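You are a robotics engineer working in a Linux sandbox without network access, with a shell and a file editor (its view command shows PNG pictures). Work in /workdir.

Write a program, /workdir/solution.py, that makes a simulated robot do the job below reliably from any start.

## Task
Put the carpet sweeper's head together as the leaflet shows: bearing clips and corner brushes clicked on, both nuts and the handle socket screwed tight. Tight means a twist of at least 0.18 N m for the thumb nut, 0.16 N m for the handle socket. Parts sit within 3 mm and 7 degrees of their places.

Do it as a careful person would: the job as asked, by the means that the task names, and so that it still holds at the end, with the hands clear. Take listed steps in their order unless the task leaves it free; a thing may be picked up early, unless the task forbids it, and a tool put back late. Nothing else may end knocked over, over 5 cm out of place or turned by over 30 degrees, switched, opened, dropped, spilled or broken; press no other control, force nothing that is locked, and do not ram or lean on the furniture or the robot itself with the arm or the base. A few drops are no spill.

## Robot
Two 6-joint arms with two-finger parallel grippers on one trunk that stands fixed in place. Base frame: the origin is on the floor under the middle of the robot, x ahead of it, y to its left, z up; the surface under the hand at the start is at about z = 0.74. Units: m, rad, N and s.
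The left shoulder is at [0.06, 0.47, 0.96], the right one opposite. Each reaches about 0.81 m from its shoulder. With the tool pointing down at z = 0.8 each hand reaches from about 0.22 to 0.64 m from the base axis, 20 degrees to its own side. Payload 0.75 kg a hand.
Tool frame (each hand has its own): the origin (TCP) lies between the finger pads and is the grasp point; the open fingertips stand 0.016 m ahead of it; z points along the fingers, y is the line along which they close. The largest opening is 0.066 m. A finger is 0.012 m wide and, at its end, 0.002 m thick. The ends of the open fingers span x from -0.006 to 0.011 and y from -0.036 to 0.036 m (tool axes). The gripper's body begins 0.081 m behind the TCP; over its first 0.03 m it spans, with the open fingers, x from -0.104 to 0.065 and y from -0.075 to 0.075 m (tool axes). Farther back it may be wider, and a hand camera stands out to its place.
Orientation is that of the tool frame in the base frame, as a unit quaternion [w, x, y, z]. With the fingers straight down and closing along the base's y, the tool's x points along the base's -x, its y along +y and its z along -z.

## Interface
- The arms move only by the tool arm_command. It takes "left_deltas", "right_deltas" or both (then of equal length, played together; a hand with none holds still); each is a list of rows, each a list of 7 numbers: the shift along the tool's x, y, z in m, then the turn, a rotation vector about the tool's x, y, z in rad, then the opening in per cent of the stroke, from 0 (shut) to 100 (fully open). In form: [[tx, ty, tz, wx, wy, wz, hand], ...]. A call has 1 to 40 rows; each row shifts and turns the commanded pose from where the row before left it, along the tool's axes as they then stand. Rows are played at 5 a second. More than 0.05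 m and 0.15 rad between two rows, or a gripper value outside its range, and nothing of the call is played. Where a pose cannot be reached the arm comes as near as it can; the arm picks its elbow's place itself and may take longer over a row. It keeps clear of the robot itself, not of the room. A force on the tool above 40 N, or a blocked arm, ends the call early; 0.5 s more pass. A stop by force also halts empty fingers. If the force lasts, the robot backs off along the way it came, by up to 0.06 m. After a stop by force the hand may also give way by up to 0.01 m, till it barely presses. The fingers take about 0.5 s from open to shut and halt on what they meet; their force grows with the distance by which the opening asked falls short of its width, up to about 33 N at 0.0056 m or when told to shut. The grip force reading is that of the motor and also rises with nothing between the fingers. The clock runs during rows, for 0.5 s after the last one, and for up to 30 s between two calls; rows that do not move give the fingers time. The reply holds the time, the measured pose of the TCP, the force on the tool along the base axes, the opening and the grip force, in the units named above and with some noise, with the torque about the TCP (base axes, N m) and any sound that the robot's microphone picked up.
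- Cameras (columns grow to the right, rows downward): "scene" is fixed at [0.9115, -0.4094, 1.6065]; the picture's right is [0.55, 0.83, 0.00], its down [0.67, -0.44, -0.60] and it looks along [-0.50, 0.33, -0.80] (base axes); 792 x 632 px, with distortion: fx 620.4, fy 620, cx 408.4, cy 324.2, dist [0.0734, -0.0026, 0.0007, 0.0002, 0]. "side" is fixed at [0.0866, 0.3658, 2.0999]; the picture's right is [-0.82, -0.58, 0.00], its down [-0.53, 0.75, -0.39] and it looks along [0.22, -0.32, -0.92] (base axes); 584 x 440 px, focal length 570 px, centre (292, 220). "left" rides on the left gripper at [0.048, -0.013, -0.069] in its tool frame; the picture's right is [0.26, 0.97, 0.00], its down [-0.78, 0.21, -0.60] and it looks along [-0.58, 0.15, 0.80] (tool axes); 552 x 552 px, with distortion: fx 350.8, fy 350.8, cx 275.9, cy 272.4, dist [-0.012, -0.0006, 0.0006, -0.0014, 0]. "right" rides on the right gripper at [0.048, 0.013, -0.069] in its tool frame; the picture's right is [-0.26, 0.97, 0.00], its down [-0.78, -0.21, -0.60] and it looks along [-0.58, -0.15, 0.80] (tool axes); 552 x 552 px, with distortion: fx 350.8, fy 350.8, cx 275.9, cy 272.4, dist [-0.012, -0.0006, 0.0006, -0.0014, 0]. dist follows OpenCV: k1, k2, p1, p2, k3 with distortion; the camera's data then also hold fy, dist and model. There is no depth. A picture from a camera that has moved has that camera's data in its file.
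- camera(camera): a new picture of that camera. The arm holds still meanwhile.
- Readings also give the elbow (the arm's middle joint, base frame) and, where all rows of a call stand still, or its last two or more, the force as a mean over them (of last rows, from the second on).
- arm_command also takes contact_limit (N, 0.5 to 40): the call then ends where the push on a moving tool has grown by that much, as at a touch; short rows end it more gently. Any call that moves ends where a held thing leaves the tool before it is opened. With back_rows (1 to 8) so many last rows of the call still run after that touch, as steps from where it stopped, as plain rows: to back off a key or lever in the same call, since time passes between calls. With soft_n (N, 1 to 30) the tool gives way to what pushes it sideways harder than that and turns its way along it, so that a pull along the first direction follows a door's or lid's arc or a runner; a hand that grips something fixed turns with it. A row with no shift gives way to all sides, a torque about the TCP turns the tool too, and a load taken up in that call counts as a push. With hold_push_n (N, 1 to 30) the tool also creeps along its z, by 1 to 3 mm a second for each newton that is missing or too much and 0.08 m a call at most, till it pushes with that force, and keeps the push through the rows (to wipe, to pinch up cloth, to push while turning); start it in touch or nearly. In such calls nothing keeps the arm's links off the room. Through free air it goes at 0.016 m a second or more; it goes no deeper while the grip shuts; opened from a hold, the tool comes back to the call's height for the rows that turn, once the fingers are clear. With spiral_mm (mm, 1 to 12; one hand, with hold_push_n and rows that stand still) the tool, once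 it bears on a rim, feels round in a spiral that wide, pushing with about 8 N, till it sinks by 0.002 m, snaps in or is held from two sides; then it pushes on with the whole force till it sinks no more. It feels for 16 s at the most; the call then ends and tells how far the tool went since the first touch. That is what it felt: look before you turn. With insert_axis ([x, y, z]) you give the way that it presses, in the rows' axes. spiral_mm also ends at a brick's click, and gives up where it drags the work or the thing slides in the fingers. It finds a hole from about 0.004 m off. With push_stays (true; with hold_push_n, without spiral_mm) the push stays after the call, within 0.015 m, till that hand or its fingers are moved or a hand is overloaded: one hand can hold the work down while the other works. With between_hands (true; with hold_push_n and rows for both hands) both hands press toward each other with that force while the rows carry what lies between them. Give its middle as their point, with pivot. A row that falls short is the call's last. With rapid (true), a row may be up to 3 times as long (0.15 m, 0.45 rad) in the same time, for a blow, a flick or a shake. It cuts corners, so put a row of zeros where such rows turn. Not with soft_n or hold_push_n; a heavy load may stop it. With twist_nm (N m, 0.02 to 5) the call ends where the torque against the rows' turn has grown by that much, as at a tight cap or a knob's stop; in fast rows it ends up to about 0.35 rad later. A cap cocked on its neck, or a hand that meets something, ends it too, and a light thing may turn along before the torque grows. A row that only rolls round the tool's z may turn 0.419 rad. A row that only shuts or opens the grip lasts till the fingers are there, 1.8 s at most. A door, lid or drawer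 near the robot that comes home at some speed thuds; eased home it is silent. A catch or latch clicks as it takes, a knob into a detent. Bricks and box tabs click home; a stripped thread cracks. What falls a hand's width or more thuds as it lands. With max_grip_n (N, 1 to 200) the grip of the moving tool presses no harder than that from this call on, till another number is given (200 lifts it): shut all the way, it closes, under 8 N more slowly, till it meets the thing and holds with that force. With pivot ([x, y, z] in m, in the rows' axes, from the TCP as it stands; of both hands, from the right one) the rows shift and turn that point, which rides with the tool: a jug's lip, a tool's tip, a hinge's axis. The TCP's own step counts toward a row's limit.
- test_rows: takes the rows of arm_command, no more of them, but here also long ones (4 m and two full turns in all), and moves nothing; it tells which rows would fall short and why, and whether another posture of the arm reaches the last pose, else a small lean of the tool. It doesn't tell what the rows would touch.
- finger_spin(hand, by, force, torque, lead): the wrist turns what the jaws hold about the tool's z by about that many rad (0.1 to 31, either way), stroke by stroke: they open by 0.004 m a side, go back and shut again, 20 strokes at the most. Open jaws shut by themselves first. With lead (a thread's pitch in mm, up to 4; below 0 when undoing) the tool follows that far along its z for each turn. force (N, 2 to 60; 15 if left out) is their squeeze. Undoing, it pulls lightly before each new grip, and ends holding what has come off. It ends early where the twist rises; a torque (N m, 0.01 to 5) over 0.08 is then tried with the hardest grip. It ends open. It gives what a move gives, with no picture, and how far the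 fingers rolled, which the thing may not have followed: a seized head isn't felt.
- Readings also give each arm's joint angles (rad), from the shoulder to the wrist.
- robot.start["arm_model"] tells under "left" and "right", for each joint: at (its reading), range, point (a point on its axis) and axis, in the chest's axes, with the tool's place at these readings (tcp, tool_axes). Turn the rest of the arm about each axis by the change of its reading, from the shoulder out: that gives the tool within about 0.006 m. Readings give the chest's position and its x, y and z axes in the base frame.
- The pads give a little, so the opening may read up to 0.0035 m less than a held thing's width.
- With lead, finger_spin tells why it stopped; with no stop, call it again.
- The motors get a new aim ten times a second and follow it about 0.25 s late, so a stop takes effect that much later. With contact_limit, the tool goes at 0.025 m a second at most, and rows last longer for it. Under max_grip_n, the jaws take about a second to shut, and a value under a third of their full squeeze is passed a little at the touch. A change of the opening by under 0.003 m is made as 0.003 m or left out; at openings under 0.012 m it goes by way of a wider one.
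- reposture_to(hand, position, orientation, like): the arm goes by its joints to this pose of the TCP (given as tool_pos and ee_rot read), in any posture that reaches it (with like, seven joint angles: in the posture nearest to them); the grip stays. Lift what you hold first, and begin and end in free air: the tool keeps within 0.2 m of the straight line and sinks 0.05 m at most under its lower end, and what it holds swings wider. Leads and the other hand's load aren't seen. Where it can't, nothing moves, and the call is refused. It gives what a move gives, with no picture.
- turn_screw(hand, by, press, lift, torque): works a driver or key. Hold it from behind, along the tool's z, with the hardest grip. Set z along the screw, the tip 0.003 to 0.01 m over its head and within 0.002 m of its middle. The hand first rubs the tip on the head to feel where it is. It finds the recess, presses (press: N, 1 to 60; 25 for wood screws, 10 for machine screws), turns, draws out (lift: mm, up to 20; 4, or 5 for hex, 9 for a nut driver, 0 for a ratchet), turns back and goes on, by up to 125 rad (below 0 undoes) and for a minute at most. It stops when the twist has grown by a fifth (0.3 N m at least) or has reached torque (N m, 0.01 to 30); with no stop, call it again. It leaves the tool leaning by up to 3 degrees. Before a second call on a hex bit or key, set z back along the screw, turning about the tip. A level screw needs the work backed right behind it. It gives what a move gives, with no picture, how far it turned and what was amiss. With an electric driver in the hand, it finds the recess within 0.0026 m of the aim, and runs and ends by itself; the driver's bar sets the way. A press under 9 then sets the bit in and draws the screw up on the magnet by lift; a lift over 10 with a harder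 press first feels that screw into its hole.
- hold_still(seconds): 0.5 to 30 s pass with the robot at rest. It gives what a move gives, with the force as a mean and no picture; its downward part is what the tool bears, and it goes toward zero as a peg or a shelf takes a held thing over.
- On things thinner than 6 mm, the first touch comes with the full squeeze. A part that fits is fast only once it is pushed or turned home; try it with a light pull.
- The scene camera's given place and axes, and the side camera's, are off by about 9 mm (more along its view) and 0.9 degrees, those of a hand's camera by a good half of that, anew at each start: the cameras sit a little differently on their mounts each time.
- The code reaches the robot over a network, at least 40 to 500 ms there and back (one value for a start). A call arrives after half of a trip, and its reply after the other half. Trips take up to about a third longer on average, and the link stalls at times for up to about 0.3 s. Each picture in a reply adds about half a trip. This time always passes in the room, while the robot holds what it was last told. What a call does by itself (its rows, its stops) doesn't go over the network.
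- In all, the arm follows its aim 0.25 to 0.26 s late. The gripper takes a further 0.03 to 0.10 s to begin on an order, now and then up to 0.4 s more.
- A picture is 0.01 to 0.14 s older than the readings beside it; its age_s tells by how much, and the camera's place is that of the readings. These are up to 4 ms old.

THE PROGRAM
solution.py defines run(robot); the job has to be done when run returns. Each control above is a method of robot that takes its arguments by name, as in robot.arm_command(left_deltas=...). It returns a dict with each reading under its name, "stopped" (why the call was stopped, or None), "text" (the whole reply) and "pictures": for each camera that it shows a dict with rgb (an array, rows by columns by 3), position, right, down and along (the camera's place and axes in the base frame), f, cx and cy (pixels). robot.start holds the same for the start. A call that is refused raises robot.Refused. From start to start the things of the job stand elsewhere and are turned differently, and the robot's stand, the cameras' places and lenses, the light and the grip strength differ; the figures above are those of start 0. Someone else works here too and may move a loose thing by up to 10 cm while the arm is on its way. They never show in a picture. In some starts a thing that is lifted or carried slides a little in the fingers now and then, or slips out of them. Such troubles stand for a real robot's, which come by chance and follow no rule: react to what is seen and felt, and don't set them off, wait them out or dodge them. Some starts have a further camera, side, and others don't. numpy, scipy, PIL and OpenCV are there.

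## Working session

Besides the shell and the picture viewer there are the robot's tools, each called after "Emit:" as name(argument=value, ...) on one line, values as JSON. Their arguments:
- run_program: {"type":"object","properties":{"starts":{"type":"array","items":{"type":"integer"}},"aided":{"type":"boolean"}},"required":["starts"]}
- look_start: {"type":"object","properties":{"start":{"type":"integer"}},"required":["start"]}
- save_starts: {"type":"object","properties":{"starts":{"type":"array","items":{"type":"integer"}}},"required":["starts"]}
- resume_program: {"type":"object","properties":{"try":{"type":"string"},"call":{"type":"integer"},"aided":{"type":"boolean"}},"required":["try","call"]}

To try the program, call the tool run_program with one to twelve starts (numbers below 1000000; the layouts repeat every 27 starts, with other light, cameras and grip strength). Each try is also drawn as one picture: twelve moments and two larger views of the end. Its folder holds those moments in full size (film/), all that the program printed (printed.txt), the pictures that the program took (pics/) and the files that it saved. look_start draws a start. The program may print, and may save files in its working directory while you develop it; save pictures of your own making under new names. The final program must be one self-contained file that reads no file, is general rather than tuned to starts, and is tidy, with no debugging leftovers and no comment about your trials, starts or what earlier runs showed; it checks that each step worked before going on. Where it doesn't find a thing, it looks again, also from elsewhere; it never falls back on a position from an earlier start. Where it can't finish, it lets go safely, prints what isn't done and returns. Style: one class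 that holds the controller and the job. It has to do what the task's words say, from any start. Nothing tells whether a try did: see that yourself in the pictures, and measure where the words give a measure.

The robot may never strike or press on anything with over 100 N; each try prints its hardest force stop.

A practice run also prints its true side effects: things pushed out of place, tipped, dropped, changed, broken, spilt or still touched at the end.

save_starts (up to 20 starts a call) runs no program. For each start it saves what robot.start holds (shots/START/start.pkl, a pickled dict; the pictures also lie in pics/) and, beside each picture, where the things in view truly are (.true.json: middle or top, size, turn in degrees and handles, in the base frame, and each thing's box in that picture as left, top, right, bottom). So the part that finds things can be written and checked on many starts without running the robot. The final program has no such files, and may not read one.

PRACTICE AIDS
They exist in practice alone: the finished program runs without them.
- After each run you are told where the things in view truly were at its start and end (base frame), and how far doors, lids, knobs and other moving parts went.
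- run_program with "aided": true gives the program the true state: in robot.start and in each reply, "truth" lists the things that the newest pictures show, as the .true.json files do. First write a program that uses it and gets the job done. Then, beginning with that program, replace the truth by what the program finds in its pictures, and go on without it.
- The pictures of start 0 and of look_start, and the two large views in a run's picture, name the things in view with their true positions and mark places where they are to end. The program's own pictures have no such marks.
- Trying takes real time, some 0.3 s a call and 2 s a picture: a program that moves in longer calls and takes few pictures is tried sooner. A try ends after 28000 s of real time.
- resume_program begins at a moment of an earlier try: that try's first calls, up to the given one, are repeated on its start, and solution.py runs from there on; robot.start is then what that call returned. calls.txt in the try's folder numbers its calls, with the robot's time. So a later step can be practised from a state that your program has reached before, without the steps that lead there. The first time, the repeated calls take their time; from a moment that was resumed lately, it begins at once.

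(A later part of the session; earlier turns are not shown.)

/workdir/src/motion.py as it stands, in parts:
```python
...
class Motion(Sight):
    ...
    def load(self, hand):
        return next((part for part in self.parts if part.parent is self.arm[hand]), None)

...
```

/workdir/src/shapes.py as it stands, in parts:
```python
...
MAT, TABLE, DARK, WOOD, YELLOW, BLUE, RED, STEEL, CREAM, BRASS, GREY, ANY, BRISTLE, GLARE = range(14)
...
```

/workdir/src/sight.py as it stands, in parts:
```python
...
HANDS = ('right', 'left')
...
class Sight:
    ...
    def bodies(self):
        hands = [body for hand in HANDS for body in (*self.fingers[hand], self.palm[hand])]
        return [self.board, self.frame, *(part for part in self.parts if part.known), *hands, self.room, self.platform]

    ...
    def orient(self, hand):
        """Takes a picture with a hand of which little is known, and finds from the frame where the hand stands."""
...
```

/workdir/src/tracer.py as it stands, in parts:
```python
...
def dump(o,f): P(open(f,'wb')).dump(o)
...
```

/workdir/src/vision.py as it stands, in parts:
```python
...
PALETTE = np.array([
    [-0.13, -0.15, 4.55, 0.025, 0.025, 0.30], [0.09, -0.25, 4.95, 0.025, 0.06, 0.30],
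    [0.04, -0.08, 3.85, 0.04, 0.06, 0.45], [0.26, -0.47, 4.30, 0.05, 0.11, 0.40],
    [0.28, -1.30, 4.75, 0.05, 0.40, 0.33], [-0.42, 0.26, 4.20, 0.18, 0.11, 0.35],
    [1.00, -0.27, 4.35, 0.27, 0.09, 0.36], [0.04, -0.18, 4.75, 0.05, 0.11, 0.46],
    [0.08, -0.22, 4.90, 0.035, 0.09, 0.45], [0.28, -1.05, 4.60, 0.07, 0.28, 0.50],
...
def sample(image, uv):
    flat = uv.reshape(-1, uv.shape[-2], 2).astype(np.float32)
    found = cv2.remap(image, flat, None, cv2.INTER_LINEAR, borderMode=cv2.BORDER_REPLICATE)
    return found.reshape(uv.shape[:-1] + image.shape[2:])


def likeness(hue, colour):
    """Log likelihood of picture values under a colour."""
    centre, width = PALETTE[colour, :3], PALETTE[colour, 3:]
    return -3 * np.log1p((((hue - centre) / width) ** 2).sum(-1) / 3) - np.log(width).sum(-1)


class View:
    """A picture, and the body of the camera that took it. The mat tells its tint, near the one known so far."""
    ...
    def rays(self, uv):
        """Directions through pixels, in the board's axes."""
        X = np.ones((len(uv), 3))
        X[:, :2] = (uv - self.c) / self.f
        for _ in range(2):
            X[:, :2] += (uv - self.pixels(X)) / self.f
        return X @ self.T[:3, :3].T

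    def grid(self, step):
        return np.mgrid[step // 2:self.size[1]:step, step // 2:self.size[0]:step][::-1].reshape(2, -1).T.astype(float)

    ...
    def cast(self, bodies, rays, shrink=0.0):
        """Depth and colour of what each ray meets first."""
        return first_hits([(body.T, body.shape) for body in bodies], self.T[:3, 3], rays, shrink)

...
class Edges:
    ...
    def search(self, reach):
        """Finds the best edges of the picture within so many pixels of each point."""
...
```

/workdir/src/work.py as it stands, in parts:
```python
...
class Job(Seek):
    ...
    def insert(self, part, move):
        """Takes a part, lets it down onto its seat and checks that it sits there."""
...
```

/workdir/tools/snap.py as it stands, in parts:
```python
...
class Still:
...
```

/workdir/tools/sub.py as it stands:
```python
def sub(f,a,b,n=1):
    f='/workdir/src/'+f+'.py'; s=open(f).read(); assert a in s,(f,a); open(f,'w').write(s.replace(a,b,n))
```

View /workdir/v/a.png

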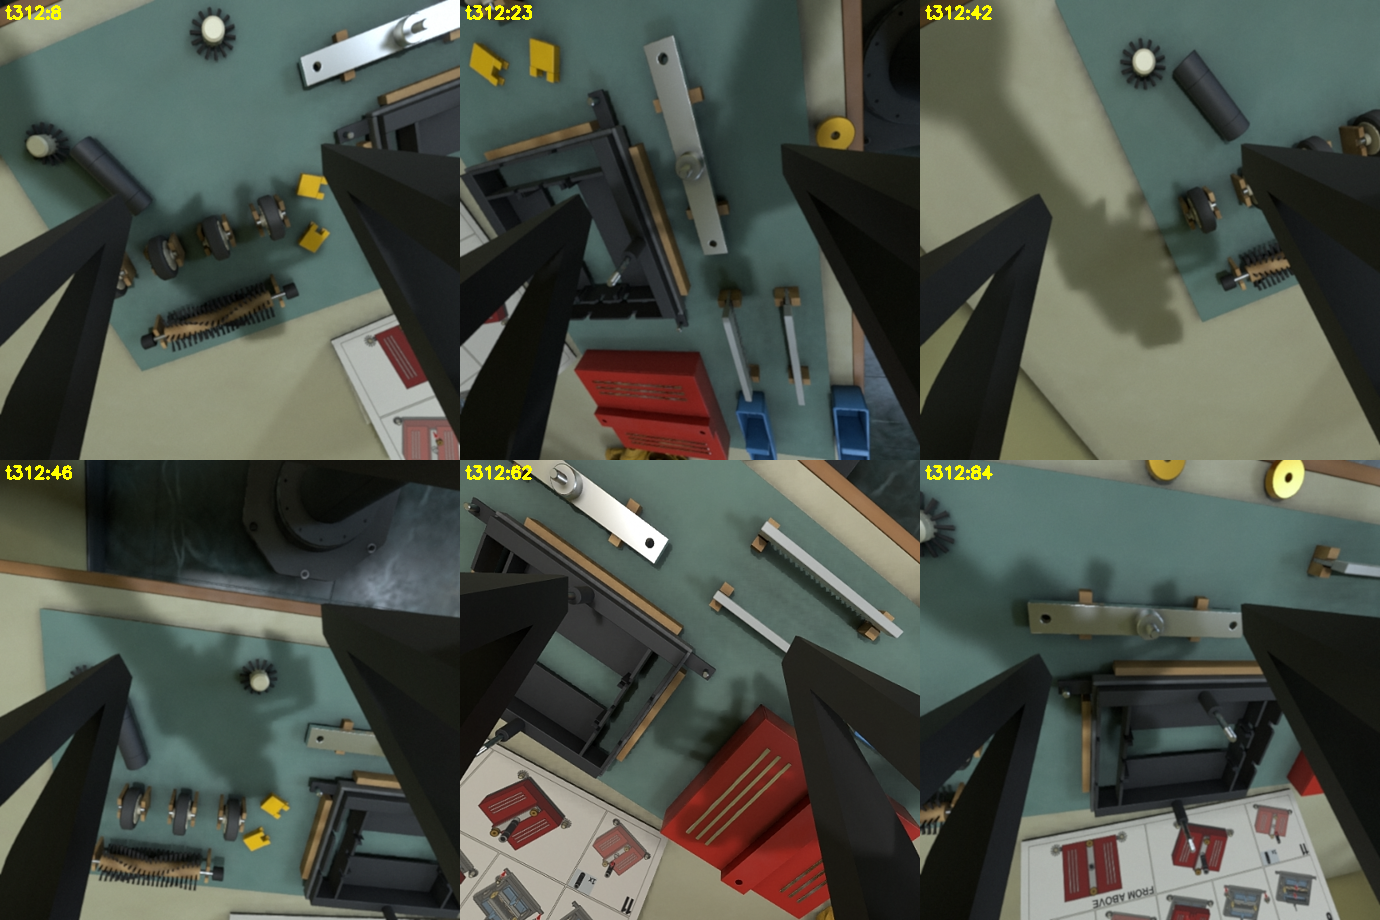

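```bash
cd /workdir; ls shots | tr '\n' ' '; ls tools; cat > /tmp/t1.py <<'E'
import sys,glob; sys.path[:0]=['/workdir/src','/workdir/tools']
from snap import *
np.set_printoptions(precision=3)
out=[]
for d in sorted(glob.glob('/workdir/runs/04[0-8]_*')):
    if not os.path.exists(d+'/snap/3.pkl'): continue
    try: j=load(d+'/snap/'+str(min(n for n in (int(f[:-4]) for f in os.listdir(d+'/snap') if f[0]!='s') if n>4))+'.pkl')[0]
    except Exception as e: print(d,e); continue
    for h,n in zip(HANDS,(3,4)):
        j,hh,pic,_=load(d+f'/snap/{n}.pkl'); j.robot=Still(pic); j.orient(h)
        v=View(pic['pictures'][h],j.lens[h]); uv=v.grid(6); c=v.cast(j.bodies(),v.rays(uv))[1]
        raw=sample(v.hue,uv)+v.tint
        m={k:np.median(raw[c==k],0)-PALETTE[k,:3] if (c==k).sum()>20 else np.full(3,np.nan) for k in (MAT,TABLE,DARK)}
        print(d[-12:],h[0],h in j.astray,'est',v.tint,'mat',m[MAT],(c==MAT).mean().round(2),'table',m[TABLE],(c==TABLE).mean().round(2),'dark',m[DARK],'BAD'*int(np.abs(v.tint-m[MAT])[:2].max()>.03),flush=True)
E
timeout 500 python /tmp/t1.py > /tmp/t1.txt; wc -l /tmp/t1.txt; grep -c BAD /tmp/t1.txt; grep BAD /tmp/t1.txt; sort -k6 /tmp/t1.txt | awk 'NR%6==0' | cut -c1-170 | head -20
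```

```text
0 1 10 11 12 13 14 15 16 17 18 19 2 20 21 22 23 24 25 26 27 28 3 4 5 6 7 8 9 ba0.py
boot.py
build.py
cam.py
col0.py
col1.py
crop.py
draw.py
dry.py
dump.py
fing0.py
fing1.py
fing2.py
fit0.py
fit1.py
fit2.py
fric0.py
fric1.py
go.sh
ins.sh
mk_close.py
models0.py
models1.py
mos.py
ortho.py
pfit.py
pickstat.py
plot.py
replay.py
sim.py
snap.py
sub.py
t_board.py
t_close.py
t_det.py
t_hue.py
t_inv.py
t_palm.py
t_plan.py
top.py
tr.sh
tri.py
zoom.py
zz.py
82 /tmp/t1.txt
2
045_start237 l False est [ 0.047  0.04  -0.215] mat [ 0.005  0.001 -0.103] 0.15 table [-0.024  0.015  0.006] 0.09 dark [-0.006 -0.072 -0.369] BAD
048_start312 r False est [0.063 0.044 0.253] mat [-0.111  0.099  0.056] 0.27 table [-0.113  0.083  0.06 ] 0.16 dark [-0.096 -0.073 -0.466] BAD
045_start242 r False est [-0.001  0.001  0.042] mat [ 0.002 -0.003  0.018] 0.4 table [-0.007 -0.013  0.005] 0.15 dark [ 0.032 -0.141 -0.432] 
042_start223 l False est [-0.018  0.008 -0.122] mat [-0.019  0.007 -0.211] 0.26 table [-0.027  0.015 -0.099] 0.1 dark [-0.015 -0.035 -0.505] 
042_start224 r False est [-0.033  0.019 -0.025] mat [-0.03   0.015 -0.045] 0.31 table [-0.039 -0.001 -0.082] 0.14 dark [-0.017 -0.122 -0.584] 
040_start204 l False est [-0.047  0.031 -0.059] mat [-0.043  0.029 -0.126] 0.33 table [-0.051  0.039 -0.032] 0.1 dark [-0.029 -0.021 -0.378] 
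041_start217 l False est [-0.055  0.057  0.09 ] mat [-0.065  0.05   0.037] 0.22 table [-0.079  0.066  0.148] 0.11 dark [-0.058 -0.029 -0.158] 
042_start228 r False est [-0.029 -0.002 -0.01 ] mat [-0.025 -0.005 -0.017] 0.28 table [-0.034 -0.021 -0.069] 0.15 dark [ 0.003 -0.145 -0.633] 
041_start219 r False est [-0.004 -0.024 -0.005] mat [-0.001 -0.028 -0.035] 0.34 table [-0.01  -0.048  0.026] 0.17 dark [ 0.025 -0.18  -0.508] 
045_start242 l False est [0.012 0.009 0.054] mat [0.014 0.008 0.001] 0.25 table [-0.001  0.028  0.062] 0.12 dark [ 0.045 -0.115 -0.422] 
040_start208 r False est [0.018 0.014 0.119] mat [0.02  0.012 0.13 ] 0.23 table [0.01  0.007 0.064] 0.14 dark [ 0.028 -0.116 -0.44 ] 
041_start217 r False est [ 0.02  -0.043  0.05 ] mat [ 0.022 -0.044  0.048] 0.31 table [ 0.015 -0.06   0.018] 0.14 dark [ 0.04  -0.189 -0.494] 
042_start221 l False est [ 0.028 -0.008 -0.133] mat [ 0.028 -0.008 -0.22 ] 0.37 table [ 0.013  0.009 -0.146] 0.1 dark [ 0.05  -0.075 -0.6  ] 
048_start312 r False est [0.063 0.044 0.253] mat [-0.111  0.099  0.056] 0.27 table [-0.113  0.083  0.06 ] 0.16 dark [-0.096 -0.073 -0.466] BAD
045_start236 l False est [ 0.057 -0.037 -0.084] mat [ 0.058 -0.038 -0.094] 0.38 table [ 0.045 -0.023 -0.069] 0.09 dark [ 0.086 -0.116 -0.542] 
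```

Emit:
save_starts(starts=[400,401,402,403,404,405,406,407,408,409,410,411,412,413,414,415,416,417,418,419])

```text
shots/400: start.pkl, pics/000_scene.true.json, pics/000_right.true.json, pics/000_left.true.json, pics/000_side.true.json
shots/401: start.pkl, pics/000_scene.true.json, pics/000_right.true.json, pics/000_left.true.json, pics/000_side.true.json
shots/402: start.pkl, pics/000_scene.true.json, pics/000_right.true.json, pics/000_left.true.json, pics/000_side.true.json
shots/403: start.pkl, pics/000_scene.true.json, pics/000_right.true.json, pics/000_left.true.json, pics/000_side.true.json
shots/404: start.pkl, pics/000_scene.true.json, pics/000_right.true.json, pics/000_left.true.json, pics/000_side.true.json
shots/405: start.pkl, pics/000_scene.true.json, pics/000_right.true.json, pics/000_left.true.json, pics/000_side.true.json
shots/406: start.pkl, pics/000_scene.true.json, pics/000_right.true.json, pics/000_left.true.json, pics/000_side.true.json
shots/407: start.pkl, pics/000_scene.true.json, pics/000_right.true.json, pics/000_left.true.json, pics/000_side.true.json
shots/408: start.pkl, pics/000_scene.true.json, pics/000_right.true.json, pics/000_left.true.json, pics/000_side.true.json
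shots/409: start.pkl, pics/000_scene.true.json, pics/000_right.true.json, pics/000_left.true.json, pics/000_side.true.json
shots/410: start.pkl, pics/000_scene.true.json, pics/000_right.true.json, pics/000_left.true.json, pics/000_side.true.json
shots/411: start.pkl, pics/000_scene.true.json, pics/000_right.true.json, pics/000_left.true.json, pics/000_side.true.json
shots/412: start.pkl, pics/000_scene.true.json, pics/000_right.true.json, pics/000_left.true.json, pics/000_side.true.json
shots/413: start.pkl, pics/000_scene.true.json, pics/000_right.true.json, pics/000_left.true.json, pics/000_side.true.json
shots/414: start.pkl, pics/000_scene.true.json, pics/000_right.true.json, pics/000_left.true.json, pics/000_side.true.json
shots/415: start.pkl, pics/000_scene.true.json, pics/000_right.true.json, pics/000_left.true.json, pics/000_side.true.json
shots/416: start.pkl, pics/000_scene.true.json, pics/000_right.true.json, pics/000_left.true.json, pics/000_side.true.json
shots/417: start.pkl, pics/000_scene.true.json, pics/000_right.true.json, pics/000_left.true.json, pics/000_side.true.json
shots/418: start.pkl, pics/000_scene.true.json, pics/000_right.true.json, pics/000_left.true.json, pics/000_side.true.json
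shots/419: start.pkl, pics/000_scene.true.json, pics/000_right.true.json, pics/000_left.true.json, pics/000_side.true.json
```

```bash
cd /workdir; python - <<'E'
import re,numpy as np
A=np.array([[float(x) for x in re.search(r'mat \[(.*?)\]',l)[1].split()] for l in open('/tmp/t1.txt')])
print(A.std(0),A.min(0),A.max(0))
E
cat tools/t_board.py | head -30
```

```text
[0.03391893 0.03069631 0.10567715] [-0.111 -0.056 -0.325] [0.073 0.099 0.214]
import sys,pickle,time; sys.path[:0]=['/workdir/tools','/workdir/src']
from sight import *
from draw import *
np.set_printoptions(precision=3,suppress=True,linewidth=170)
def off(s):
    s%=27
    return (.05*(s in(2,4,7,13,17,19,21,24))-.05*(s in(3,9,25)), .05*(s in(1,3,4,7,9,10,15,21,22))-.05*(s in(6,8,11)))
class R:
    def __init__(s,st): s.start=st
    def camera(s,camera): return s.start
ims=[];lab=[]
for s in range(29):
    j=Sight(R(pickle.load(open(f'shots/{s}/start.pkl','rb')))); t=time.time(); line=f'{s:2d}'
    for h in HANDS:
        v=j.picture(h); a=j.find_lens(v,h); b=j.find_board(v,h); sup=[j.align(v,x,9) for x in (j.board,j.frame,*j.fingers[h])]
        line+=f' | {a:d} {b:d} {np.array([x or 0 for x in sup]).round(2)}'
        if not(a and b): ims.append(overlay(v,[j.board,j.frame,*j.fingers[h]],j.bodies(),s=1)); lab.append(f'{s} {h}')
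    print(line,((inv(j.base.T)[:2,3]-[.56,-.025]-off(s))*1e3).round(0),round(time.time()-t,1))
if ims: mosaic(ims[:9],3,'v/a.png',lab)
```

```bash
cd /workdir; cp -r src old/src_047; python - <<'E'
import sys; sys.path.insert(0,'/workdir/tools')
from sub import sub
sub('vision','''class View:
''','''def first_tint(hue):
    """The colour cast under which a picture shows both the mat and the table best."""
    casts = np.mgrid[-0.2:0.21:0.02, -0.2:0.21:0.02, :1].reshape(3, -1).T
    pixels = hue[::12, ::12].reshape(-1, 3) - casts[:, None]
    shares = [np.exp(likeness(pixels, colour)).mean(1) for colour in (MAT, TABLE)]
    return casts[np.argmax(shares[0] * np.sqrt(shares[1] + 0.02 * shares[0]))]


class View:
''')
sub('vision','''        off, self.tint = self.hue[::6, ::6].reshape(-1, 3) - PALETTE[MAT, :3], np.zeros(3) if tint is None else tint
        for width in (0.08, 0.06, 0.04, 0.04) if tint is None else (0.04,) * 4:
            w = np.exp(-0.5 * (((off - self.tint) / [width, width, 0.3]) ** 2).sum(1))
''','''        off, self.tint = self.hue[::6, ::6].reshape(-1, 3) - PALETTE[MAT, :3], first_tint(self.hue) if tint is None else tint
        for _ in range(4):
            w = np.exp(-0.5 * (((off - self.tint) / [0.04, 0.04, 0.3]) ** 2).sum(1))
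''')
E
cat > /tmp/t2.py <<'E'
import sys,glob; sys.path[:0]=['/workdir/src','/workdir/tools']
from snap import *
np.set_printoptions(precision=3)
class R:
    def __init__(s,st): s.start=st
    def camera(s,camera): return s.start
D=[]
def add(name,j,h,pic):
    j.orient(h)
    v=View(pic['pictures'][h],j.lens[h]); uv=v.grid(6); c=v.cast(j.bodies(),v.rays(uv))[1]
    raw=sample(v.hue,uv)+v.tint; m=np.median(raw[c==MAT],0)-PALETTE[MAT,:3]
    D.append((name,h,pic['pictures'][h],m)); print(name,h[0],'ASTRAY'*(h in j.astray),v.tint,m,'BAD'*int(np.abs(v.tint-m)[:2].max()>.02),flush=True)
if sys.argv[1]=='0':
  for d in sorted(glob.glob('/workdir/runs/04[0-8]_*')):
    if os.path.exists(d+'/snap/3.pkl'):
      for h,n in zip(HANDS,(3,4)):
        j,hh,pic,_=load(d+f'/snap/{n}.pkl'); j.robot=Still(pic); add(d[-12:],j,h,pic)
else:
  for d in sorted(glob.glob('/workdir/shots/*/start.pkl')):
    st=pickle.load(open(d,'rb')); j=Job(R(st))
    for h in HANDS: add(d.split('/')[-2],j,h,st)
pickle.dump(D,open(f'/tmp/tints{sys.argv[1]}.pkl','wb'))
E
(timeout 550 python /tmp/t2.py 0 > /tmp/t2a.txt & timeout 550 python /tmp/t2.py 1 > /tmp/t2b.txt; wait); wc -l /tmp/t2?.txt; grep "BAD\|ASTRAY\|312\|237" /tmp/t2?.txt
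```

```text
   82 /tmp/t2a.txt
   98 /tmp/t2b.txt
  180 total
/tmp/t2a.txt:042_start240 r ASTRAY [-0.015  0.     0.03 ] [ 0.004 -0.01   0.059] 
/tmp/t2a.txt:045_start237 r  [ 0.025 -0.041  0.11 ] [ 0.027 -0.042  0.114] 
/tmp/t2a.txt:045_start237 l  [-0.005  0.009 -0.049] [ 0.005  0.001 -0.102] 
/tmp/t2a.txt:048_start312 r  [-0.112  0.102  0.078] [-0.111  0.099  0.057] 
/tmp/t2a.txt:048_start312 l  [-0.06   0.065 -0.018] [-0.055  0.063 -0.089] 
/tmp/t2b.txt:21 r ASTRAY [ 0.056 -0.05   0.082] [ 0.069 -0.064  0.113] 
/tmp/t2b.txt:25 r ASTRAY [ 0.011 -0.016 -0.078] [ 0.016 -0.025 -0.095] 
/tmp/t2b.txt:403 r ASTRAY [ 0.011 -0.012 -0.003] [ 0.018 -0.019 -0.041] 
```

```bash
cd /workdir; cat > /tmp/t3.py <<'E'
import sys,pickle; sys.path[:0]=[sys.argv[1]]
from vision import *
D=pickle.load(open('/tmp/tints0.pkl','rb'))+pickle.load(open('/tmp/tints1.pkl','rb')); rng=np.random.default_rng(0); bad=[]
for name,h,pic,m in D:
    for _ in range(3):
        want=rng.uniform(-.14,.14,2); b=rng.uniform(-.3,.3); g=np.exp([want[0]-m[0],0,want[1]-m[1]]+np.array(b-m[2]))
        p=dict(pic,rgb=np.clip((np.asarray(pic['rgb'])+8.)*g-8,0,255).astype(np.uint8)); t=View(p,None).tint
        if np.abs(t[:2]-want).max()>.025: bad.append((name,h[0],want.round(2).tolist(),t.round(2).tolist()))
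print(len(bad),'of',3*len(D),bad[:6])
E
python /tmp/t3.py src & python /tmp/t3.py old/src_047; wait; cat > /tmp/t4.py <<'E'
import sys,pickle; sys.path[:0]=['/workdir/old/src_047']
from work import *
class R:
    def __init__(s,st): s.start=st
    def camera(s,camera): return s.start
for s in (21,25,403):
    j=Job(R(pickle.load(open(f'/workdir/shots/{s}/start.pkl','rb')))); j.orient('right'); print(s,j.astray)
E
python /tmp/t4.py; grep find_board runs/042_start240/trace.txt | head -3
```

```text
72 of 540 [('040_start204', 'r', [-0.14, 0.09], [0.07, -0.01, 0.46]), ('040_start206', 'l', [-0.12, 0.09], [0.01, 0.16, 0.12]), ('040_start206', 'l', [-0.07, 0.11], [0.0, 0.14, -0.29]), ('040_start209', 'r', [-0.1, 0.13], [0.1, 0.04, 0.52]), ('040_start210', 'r', [-0.13, 0.06], [0.08, -0.05, 0.34]), ('040_start210', 'r', [-0.13, 0.06], [0.08, -0.05, -0.02])]
0 of 540 []
21 {'right', 'left'}
25 {'right', 'left'}
403 {'right', 'left'}
   3     2  find_board right False cpu 1.6
   4     2  find_board left True cpu 1.5
   8    15  find_board right True cpu 1.9
```

```bash
cd /workdir; head -3 runs/047_start308/calls.txt; for s in 306 307 308; do echo $s; awk '{n[NR]=$1; c[NR]=$4} END{for(i=3;i<NR;i++) if(c[i]=="reposture_to" && (c[i+1]=="reposture_to" || (c[i+2]=="reposture_to" && c[i+1]=="arm_command" && c[i-1]!="camera"))) printf "%s ", n[i]; print ""}' runs/047_start$s/calls.txt; done; ls runs/047_start308/film; cat tools/mos.py | head -20
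```

```text
1 0.9 s reposture_to
2 1.9 s reposture_to
3 2.1 s camera
306
99 100 180 581 760 764 1014 1016 1036 
307
191 312 1163 1185 
308
244 287 1176 1177 1196 
00_0s.png
01_54s.png
02_106s.png
03_182s.png
04_288s.png
05_470s.png
06_726s.png
07_899s.png
08_1110s.png
09_1368s.png
10_1686s.png
11_2001s.png
import sys, cv2, numpy as np
out=sys.argv[1]; ncol=int(sys.argv[2]); s=float(sys.argv[3]); fs=sys.argv[4:]
ims=[]
for f in fs:
    im=cv2.imread(f); im=cv2.resize(im,None,fx=s,fy=s,interpolation=cv2.INTER_CUBIC if s>1 else cv2.INTER_AREA)
    cv2.putText(im,f.split('/')[-1][:-4],(5,18),0,0.6,(0,255,255),2); ims.append(im)
H=max(i.shape[0] for i in ims); W=max(i.shape[1] for i in ims)
n=-(-len(ims)//ncol); M=np.zeros((n*H,ncol*W,3),np.uint8)
for k,i in enumerate(ims): M[k//ncol*H:k//ncol*H+i.shape[0],k%ncol*W:k%ncol*W+i.shape[1]]=i
cv2.imwrite(out,M)
```

```bash
cd /workdir; p(){ ls runs/047_start$1/pics/*.png | awk -F/ -v a=$2 -v b=$3 '{n=$NF+0; if(n>=a&&n<=b) print n, $0}' | sort -n | cut -d' ' -f2; }; python tools/mos.py v/a.png 5 0.55 $(p 306 750 772 | head -10) $(p 307 304 314 | tail -5) $(p 308 278 290| tail -5); sed -n '755,768p' runs/047_start306/calls.txt | tr '\n' ';'
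```

```text
755 1334.3 s arm_command;756 1334.7 s camera;757 1336.2 s arm_command;758 1336.5 s camera;759 1339.6 s arm_command;760 1340.7 s reposture_to;761 1341.7 s reposture_to;762 1343.0 s arm_command;763 1345.4 s arm_command;764 1346.5 s reposture_to;765 1347.9 s arm_command;766 1349.0 s reposture_to;767 1349.3 s camera;768 1351.6 s arm_command;
```

View /workdir/v/a.png

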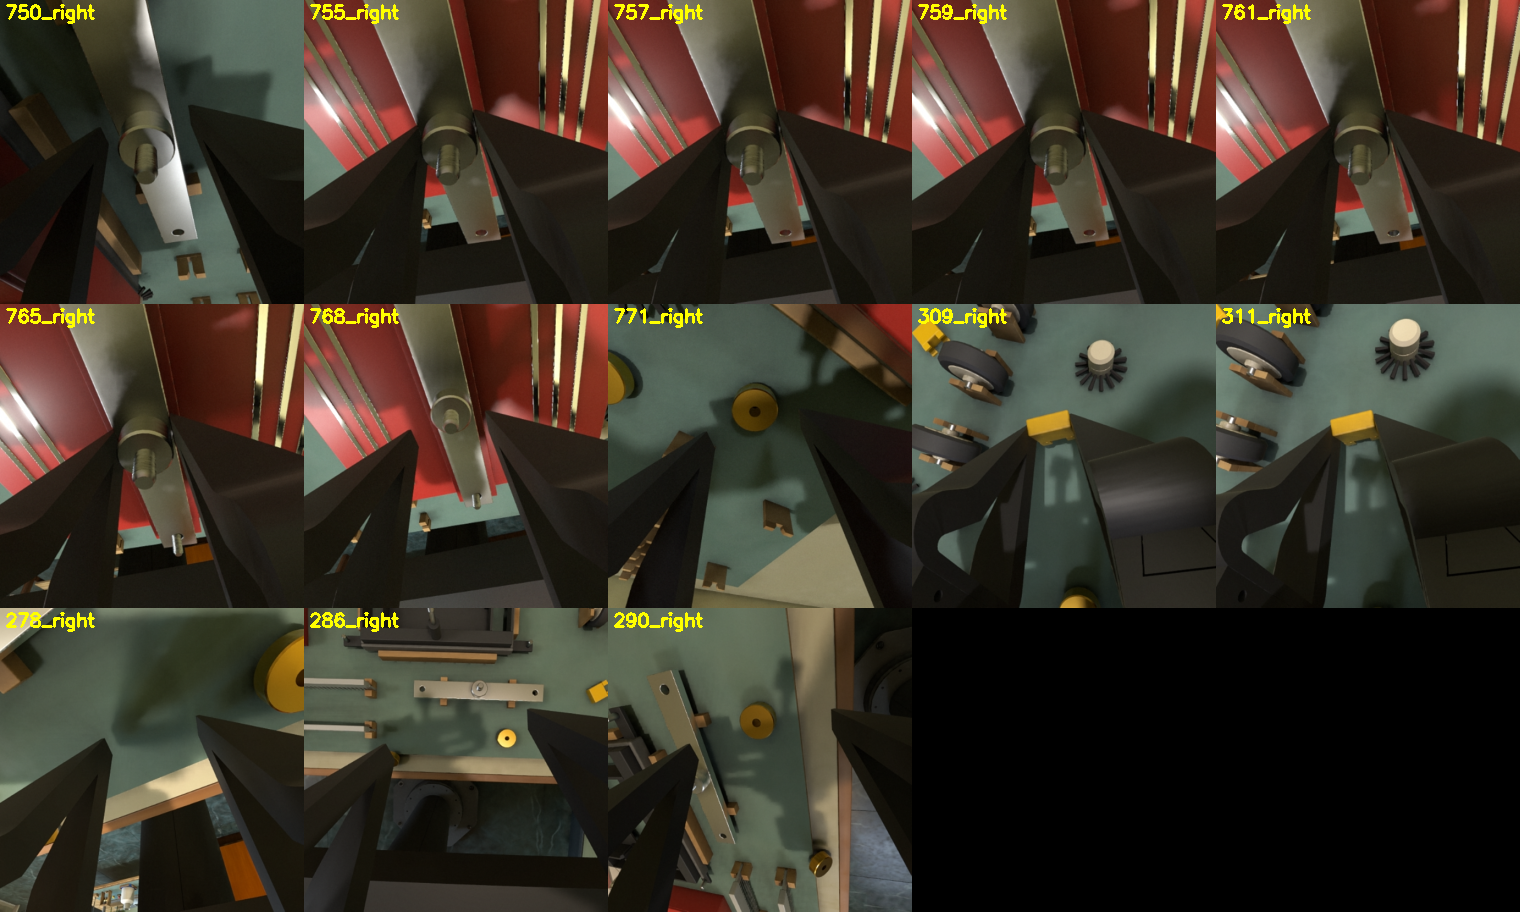

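```bash
cd /workdir; p(){ ls runs/047_start$1/pics/*.png | awk -F/ -v a=$2 -v b=$3 '{n=$NF+0; if(n>=a&&n<=b) print n, $0}' | sort -n | cut -d' ' -f2; }; python tools/mos.py v/a.png 6 0.45 $(p 306 772 790 | head -6) $(p 307 315 336 | head -6) $(p 308 255 279| tail -6); grep -c . runs/047_start306/calls.txt; ls runs/047_start306/pics/*.png | awk -F/ '{print $NF+0}' | sort -n | tail -1
```

```text
1045
1109
```

View /workdir/v/a.png

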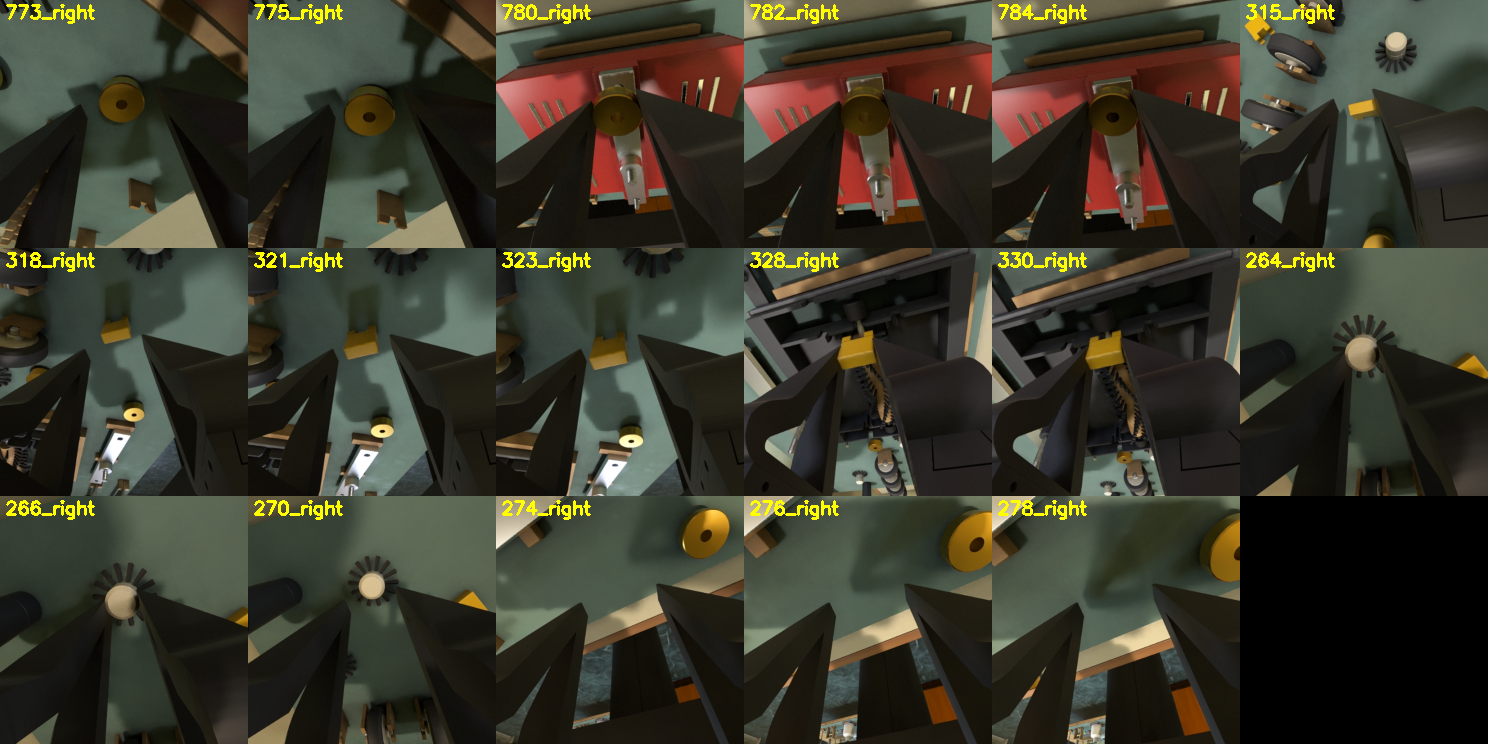

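```bash
cd /workdir; cat > tools/ends.py <<'E'
"""ends.py run starts...: the last frame of each try, cropped about the hood, and the hand's last look at the socket."""
import sys,glob,cv2,numpy as np
run=sys.argv[1]; ims=[]
for s in sys.argv[2:]:
    d=f'/workdir/runs/{int(run):03d}_start{s}'; im=cv2.imread(sorted(glob.glob(d+'/film/11_*'))[-1]); f=im.astype(float)+8
    m=((f[...,2]/f[...,1]>1.8)&(f[...,2]/f[...,0]>2)&(f[...,1]/f[...,0]<1.45)&(f[...,2]>50)).astype(np.uint8)
    m=cv2.morphologyEx(m,cv2.MORPH_CLOSE,np.ones((13,13))); n,l,st,c=cv2.connectedComponentsWithStats(cv2.morphologyEx(m,cv2.MORPH_OPEN,np.ones((7,7))))
    k=1+st[1:,4].argmax(); x,y=c[k]; r=int(.95*max(st[k,2:4]))
    a=cv2.resize(cv2.getRectSubPix(im,(2*r,2*r),(x,y-.15*r)),(380,380),interpolation=cv2.INTER_CUBIC); a=(255*(a/255)**.75).astype(np.uint8)
    cv2.putText(a,s,(5,20),0,.7,(0,255,255),2); ims.append(a)
ims+=[ims[0]*0]*(-len(ims)%4)
cv2.imwrite('/workdir/v/a.png',np.vstack([np.hstack(ims[i:i+4]) for i in range(0,len(ims),4)]))
E
python tools/ends.py 47 301 302 303 304 305 306 307 308 309 310 311
```

```text
(no output)
```

View /workdir/v/a.png

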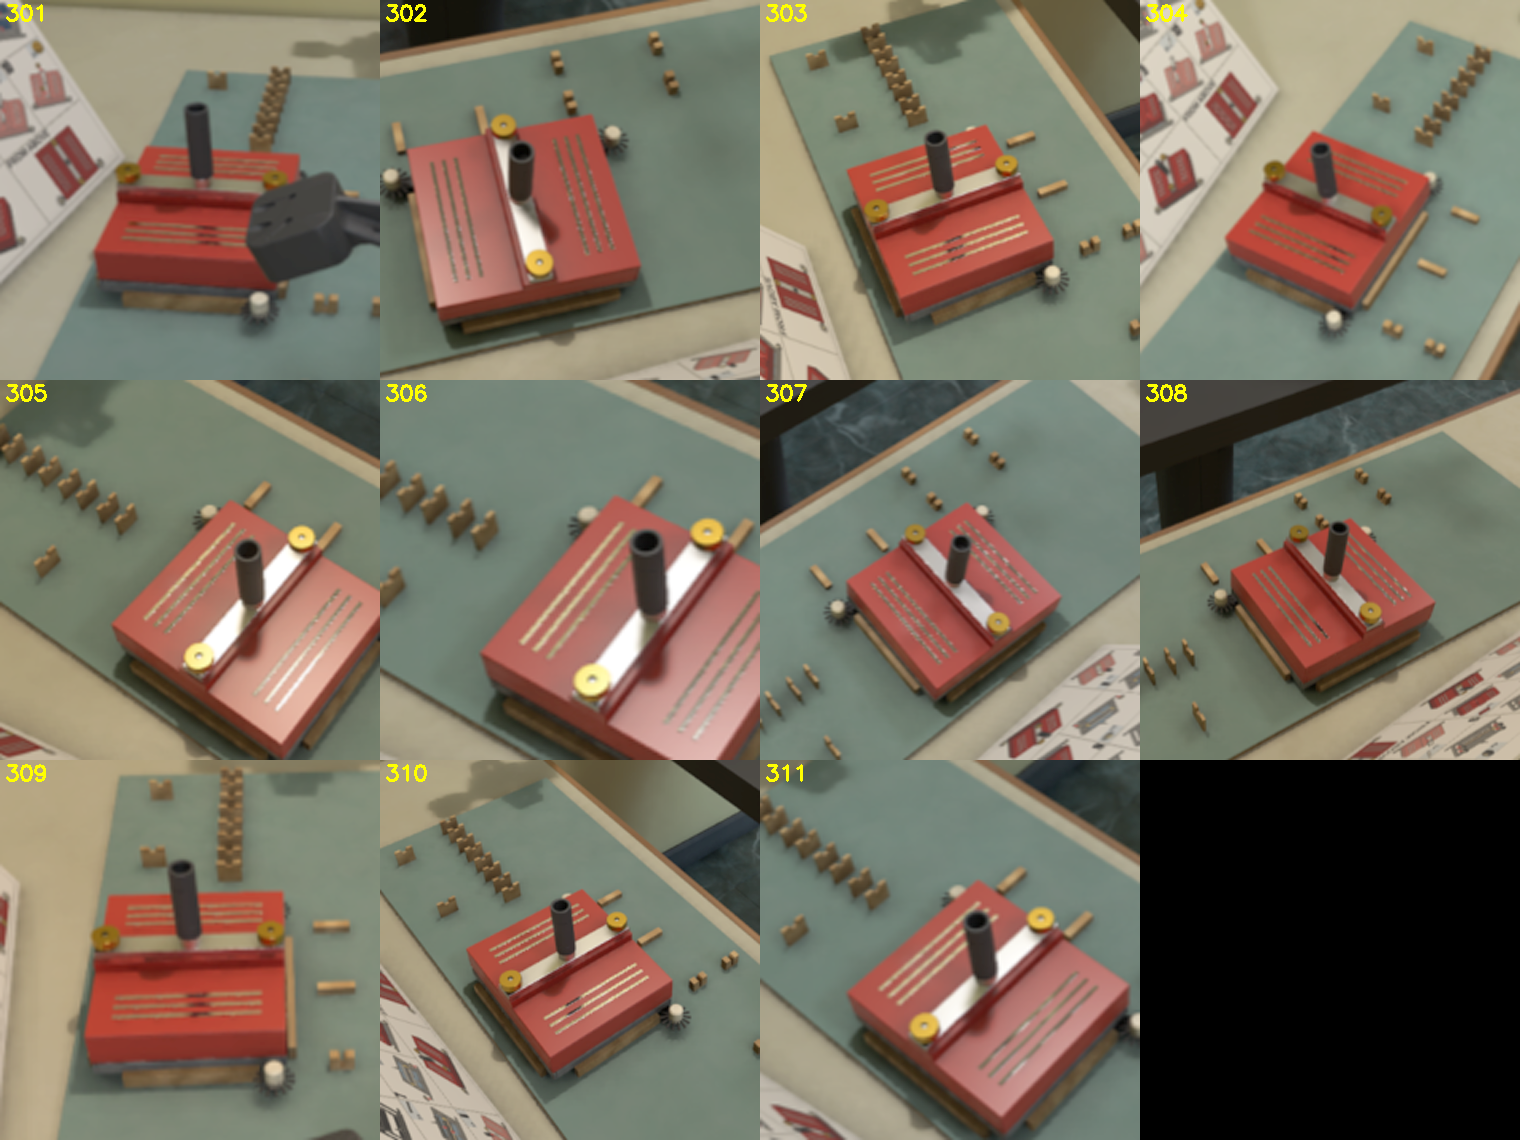

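```bash
cd /workdir; cat > /tmp/s.py <<'E'
import glob,re,collections
C=collections.Counter(); N=0
for f in sorted(glob.glob('/workdir/runs/0[3-4]*/trace.txt')+glob.glob('/workdir/keep/*/trace.txt')):
    L=open(f).read().split('\n')
    if any('DROP' in l for l in L) or not any('== step 4 ' in l for l in L) or int(f.split('/')[-2][:3])<33: continue
    N+=1; k=None
    for i,l in enumerate(L):
        m=re.search(r' (pick|insert|put|screw) (\w+)@',l)
        if m: k=m.group(2); ph=m.group(1); at=i
        if 'left the tool' in l and '!!' in l:
            ad=next((re.sub(r'\s+',' ',x)[:60] for x in L[i:i+200] if f'adopt {k}' in x),None)
            print(f.split('/')[-2],k,ph,i-at,'thud' in l,ad,'FIN' if any('finished' in x for x in L) else L[-2][-60:]); C[k]+=1
print(N,C)
E
python /tmp/s.py
```

```text
033_start101 nut pick 7 False  679 1063 adopt nut [ 28. -169. 8.]  FIN
033_start101 socket put 1 False  935 1447 adopt socket [-152. -243. 12.]  FIN
033_start110 nut screw 65 False None FIN
040_start204 nut screw 60 False None FIN
040_start205 comb pick 9 False None yboardInterrupt('too many') | KeyboardInterrupt: too many | 
040_start206 nut put 1 False  120 231 adopt nut [-59. -88. 35.] 0.0050 FIN
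040_start206 nut screw 40 False None FIN
040_start210 comb pick 9 False  621 1166 adopt comb [-145. 160. 23.] 0.0007 yboardInterrupt('too many') | KeyboardInterrupt: too many | 
040_start210 comb pick 9 False None yboardInterrupt('too many') | KeyboardInterrupt: too many | 
040_start211 nut screw 31 False None FIN
041_start205 nut screw 60 False None FIN
041_start210 nut screw 50 False None FIN
041_start212 hood pick 8 False  754 1278 adopt hood [-11. 232. 42.] 0.0050 FIN
041_start214 nut screw 56 False None FIN
041_start216 nut screw 51 False None FIN
041_start217 wheel pick 8 False  480 962 adopt wheel [50. 17. 28.] 0.0050 FIN
042_start220 nut put 1 False  159 281 adopt nut [-180. -134. 8.] 0.0020 FIN
042_start221 nut pick 7 False  134 232 adopt nut [-256. -24. -0.] 0.0020 FIN
042_start221 nut screw 22 False None FIN
042_start223 hood pick 13 False  765 1157 adopt hood [-18. 276. 25.] 0.0020 FIN
045_start231 nut screw 8 False None FIN
045_start235 nut screw 56 False None FIN
045_start236 socket pick 7 False  977 1732 adopt socket [-116. -358. 12.] 0.0020 FIN
045_start237 nut pick 14 True  890 1633 adopt nut [-182. 57. 7.] 0.0020  last): | else: assert job.persist(f,*a) | AssertionError | 
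045_start238 hood put 1 False  683 1083 adopt hood [ 10. 300. 25.] 0.0020 FIN
045_start239 nut screw 8 False None FIN
045_start239 nut screw 81 False None FIN
48 Counter({'nut': 18, 'comb': 3, 'hood': 3, 'socket': 2, 'wheel': 1})
```

```bash
cd /workdir; p(){ ls runs/047_start$1/pics/*right.png | awk -F/ -v a=$2 -v b=$3 '{n=$NF+0; if(n>=a&&n<=b) print n, $0}' | sort -n | cut -d' ' -f2; }; python tools/mos.py v/a.png 7 0.39 $(p 307 500 800 | awk 'NR%3==0' | head -28)
```

```text
(no output)
```

View /workdir/v/a.png

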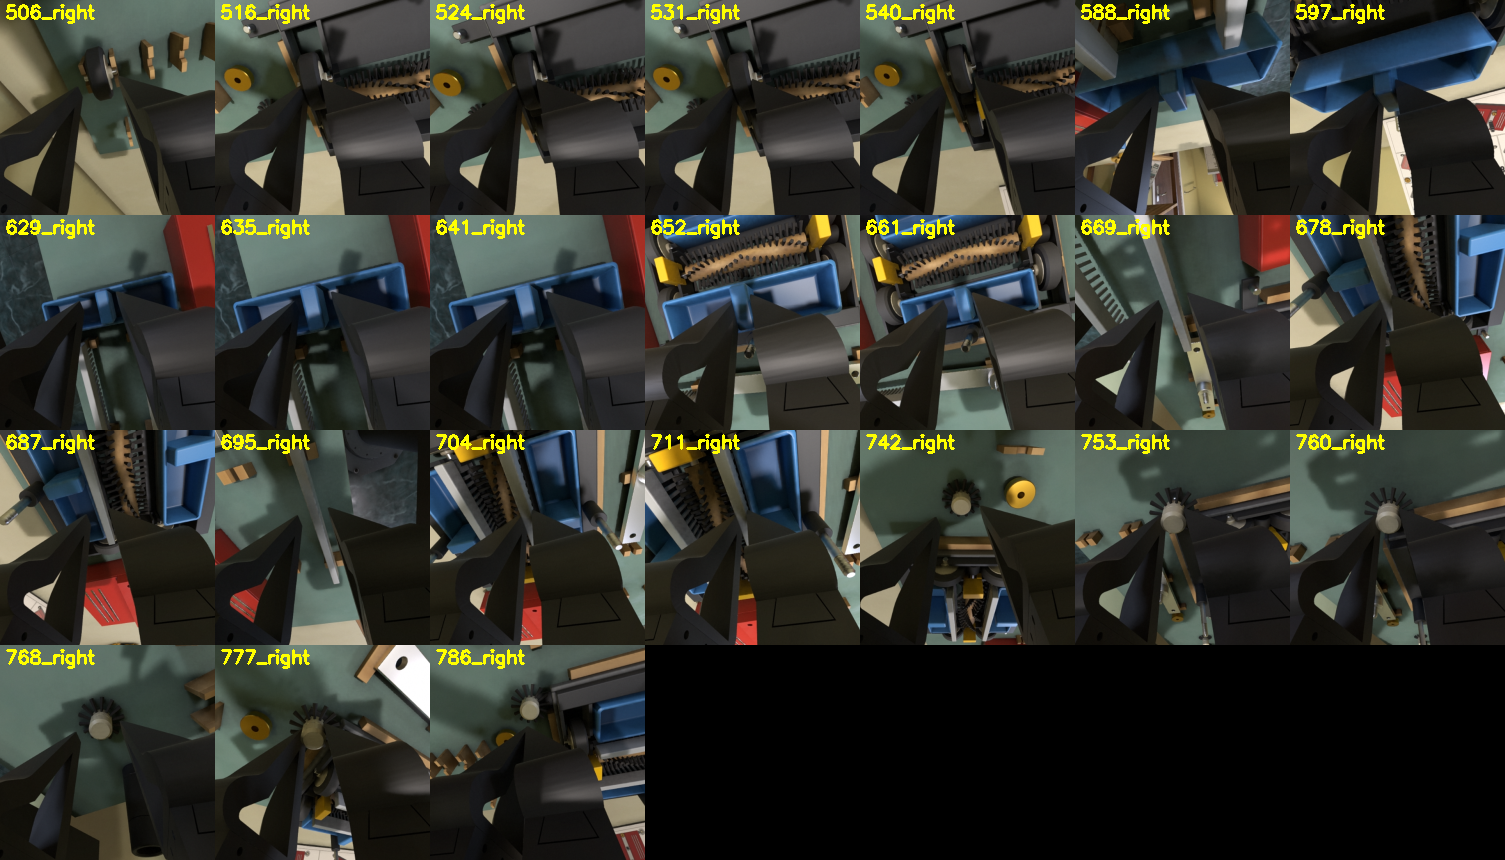

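```bash
cd /workdir; p(){ ls runs/047_start$1/pics/*.png | awk -F/ -v a=$2 -v b=$3 '{n=$NF+0; if(n>=a&&n<=b) print n, $0}' | sort -n | cut -d' ' -f2; }; p 307 688 745 | xargs -n1 basename | tr '\n' ' '; python tools/mos.py v/a.png 3 1 $(p 307 688 693| tail -1) $(p 307 714 738 | tail -2) $(p 307 742 742) $(p 307 500 500; p 307 490 499 | tail -2)
```

```text
690_right.png 693_right.png 695_right.png 697_right.png 702_right.png 704_right.png 706_right.png 708_right.png 711_right.png 714_right.png 717_right.png 722_left.png 724_left.png 726_left.png 728_left.png 733_left.png 735_left.png 739_left.png 742_right.png 744_right.png 
```

View /workdir/v/a.png

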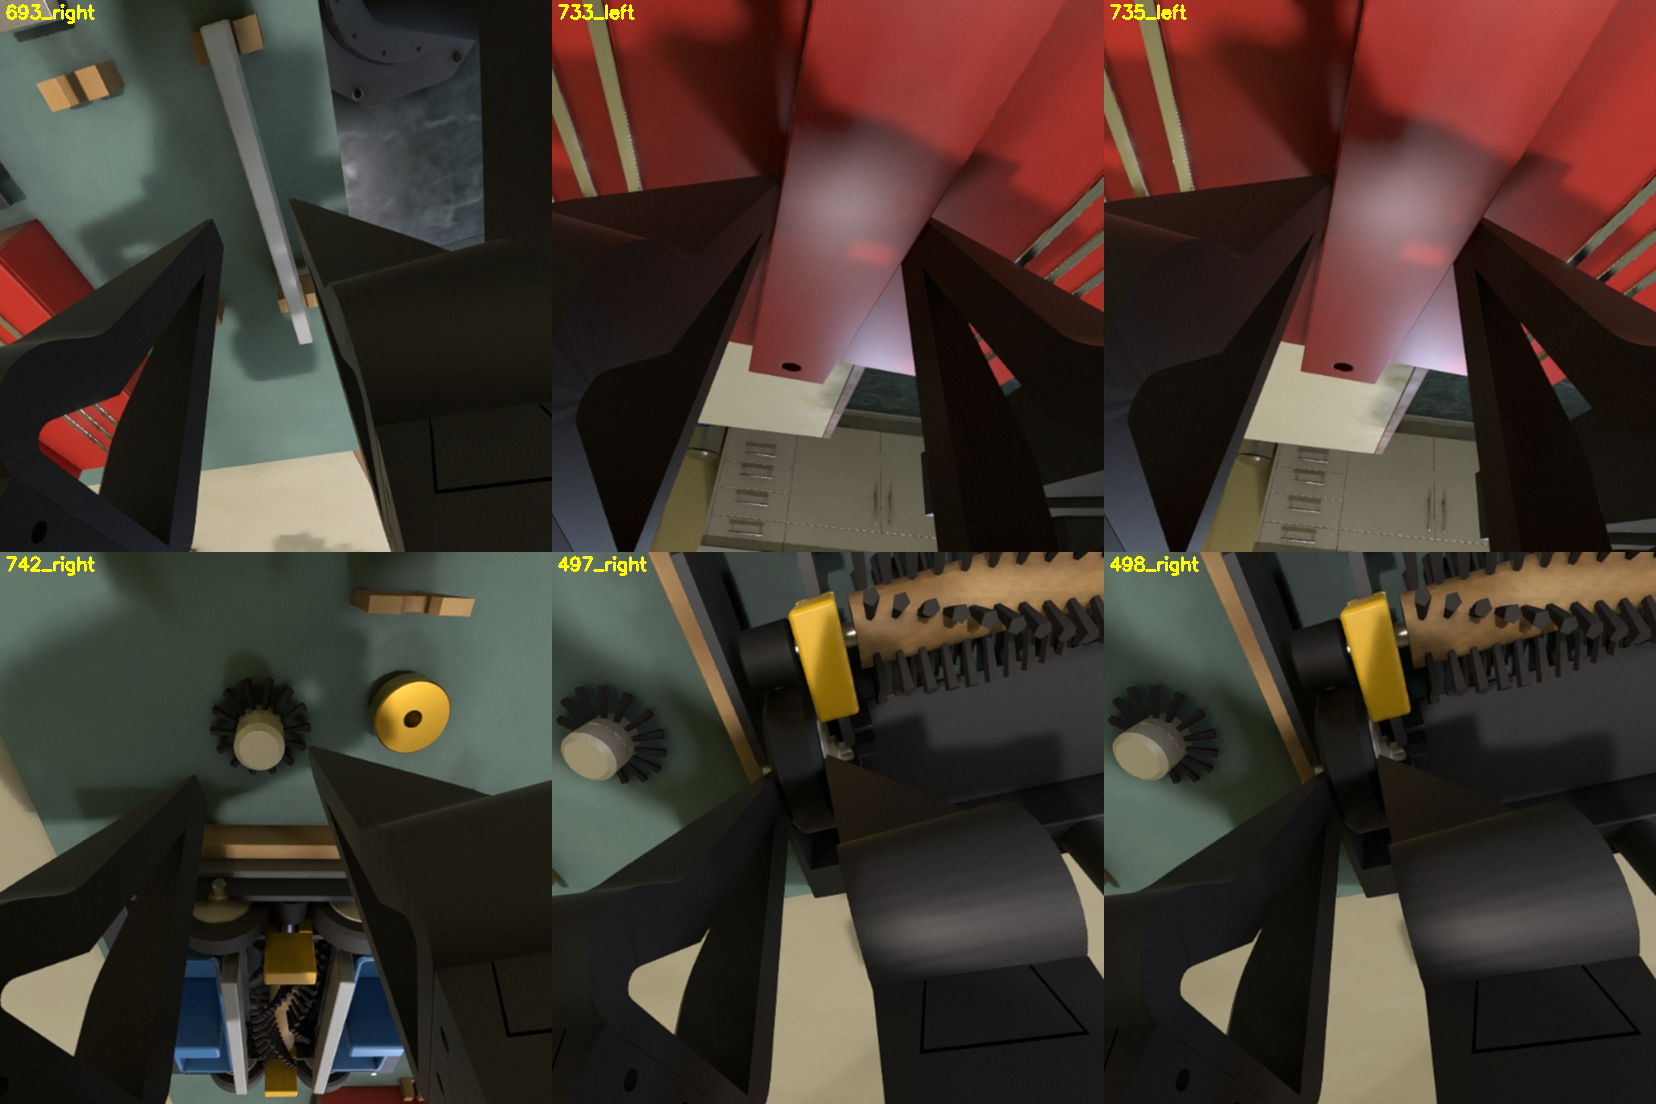

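```bash
cd /workdir; python - <<'E'
import cv2,numpy as np
ims=[cv2.imread(f'/workdir/runs/047_start307/pics/{n}_right.png') for n in (690,717)]
cv2.imwrite('/workdir/v/a.png',np.hstack([cv2.resize((255*(i/255)**.6).astype(np.uint8),None,fx=1.4,fy=1.4,interpolation=cv2.INTER_CUBIC) for i in ims]))
E
```

```text
(no output)
```

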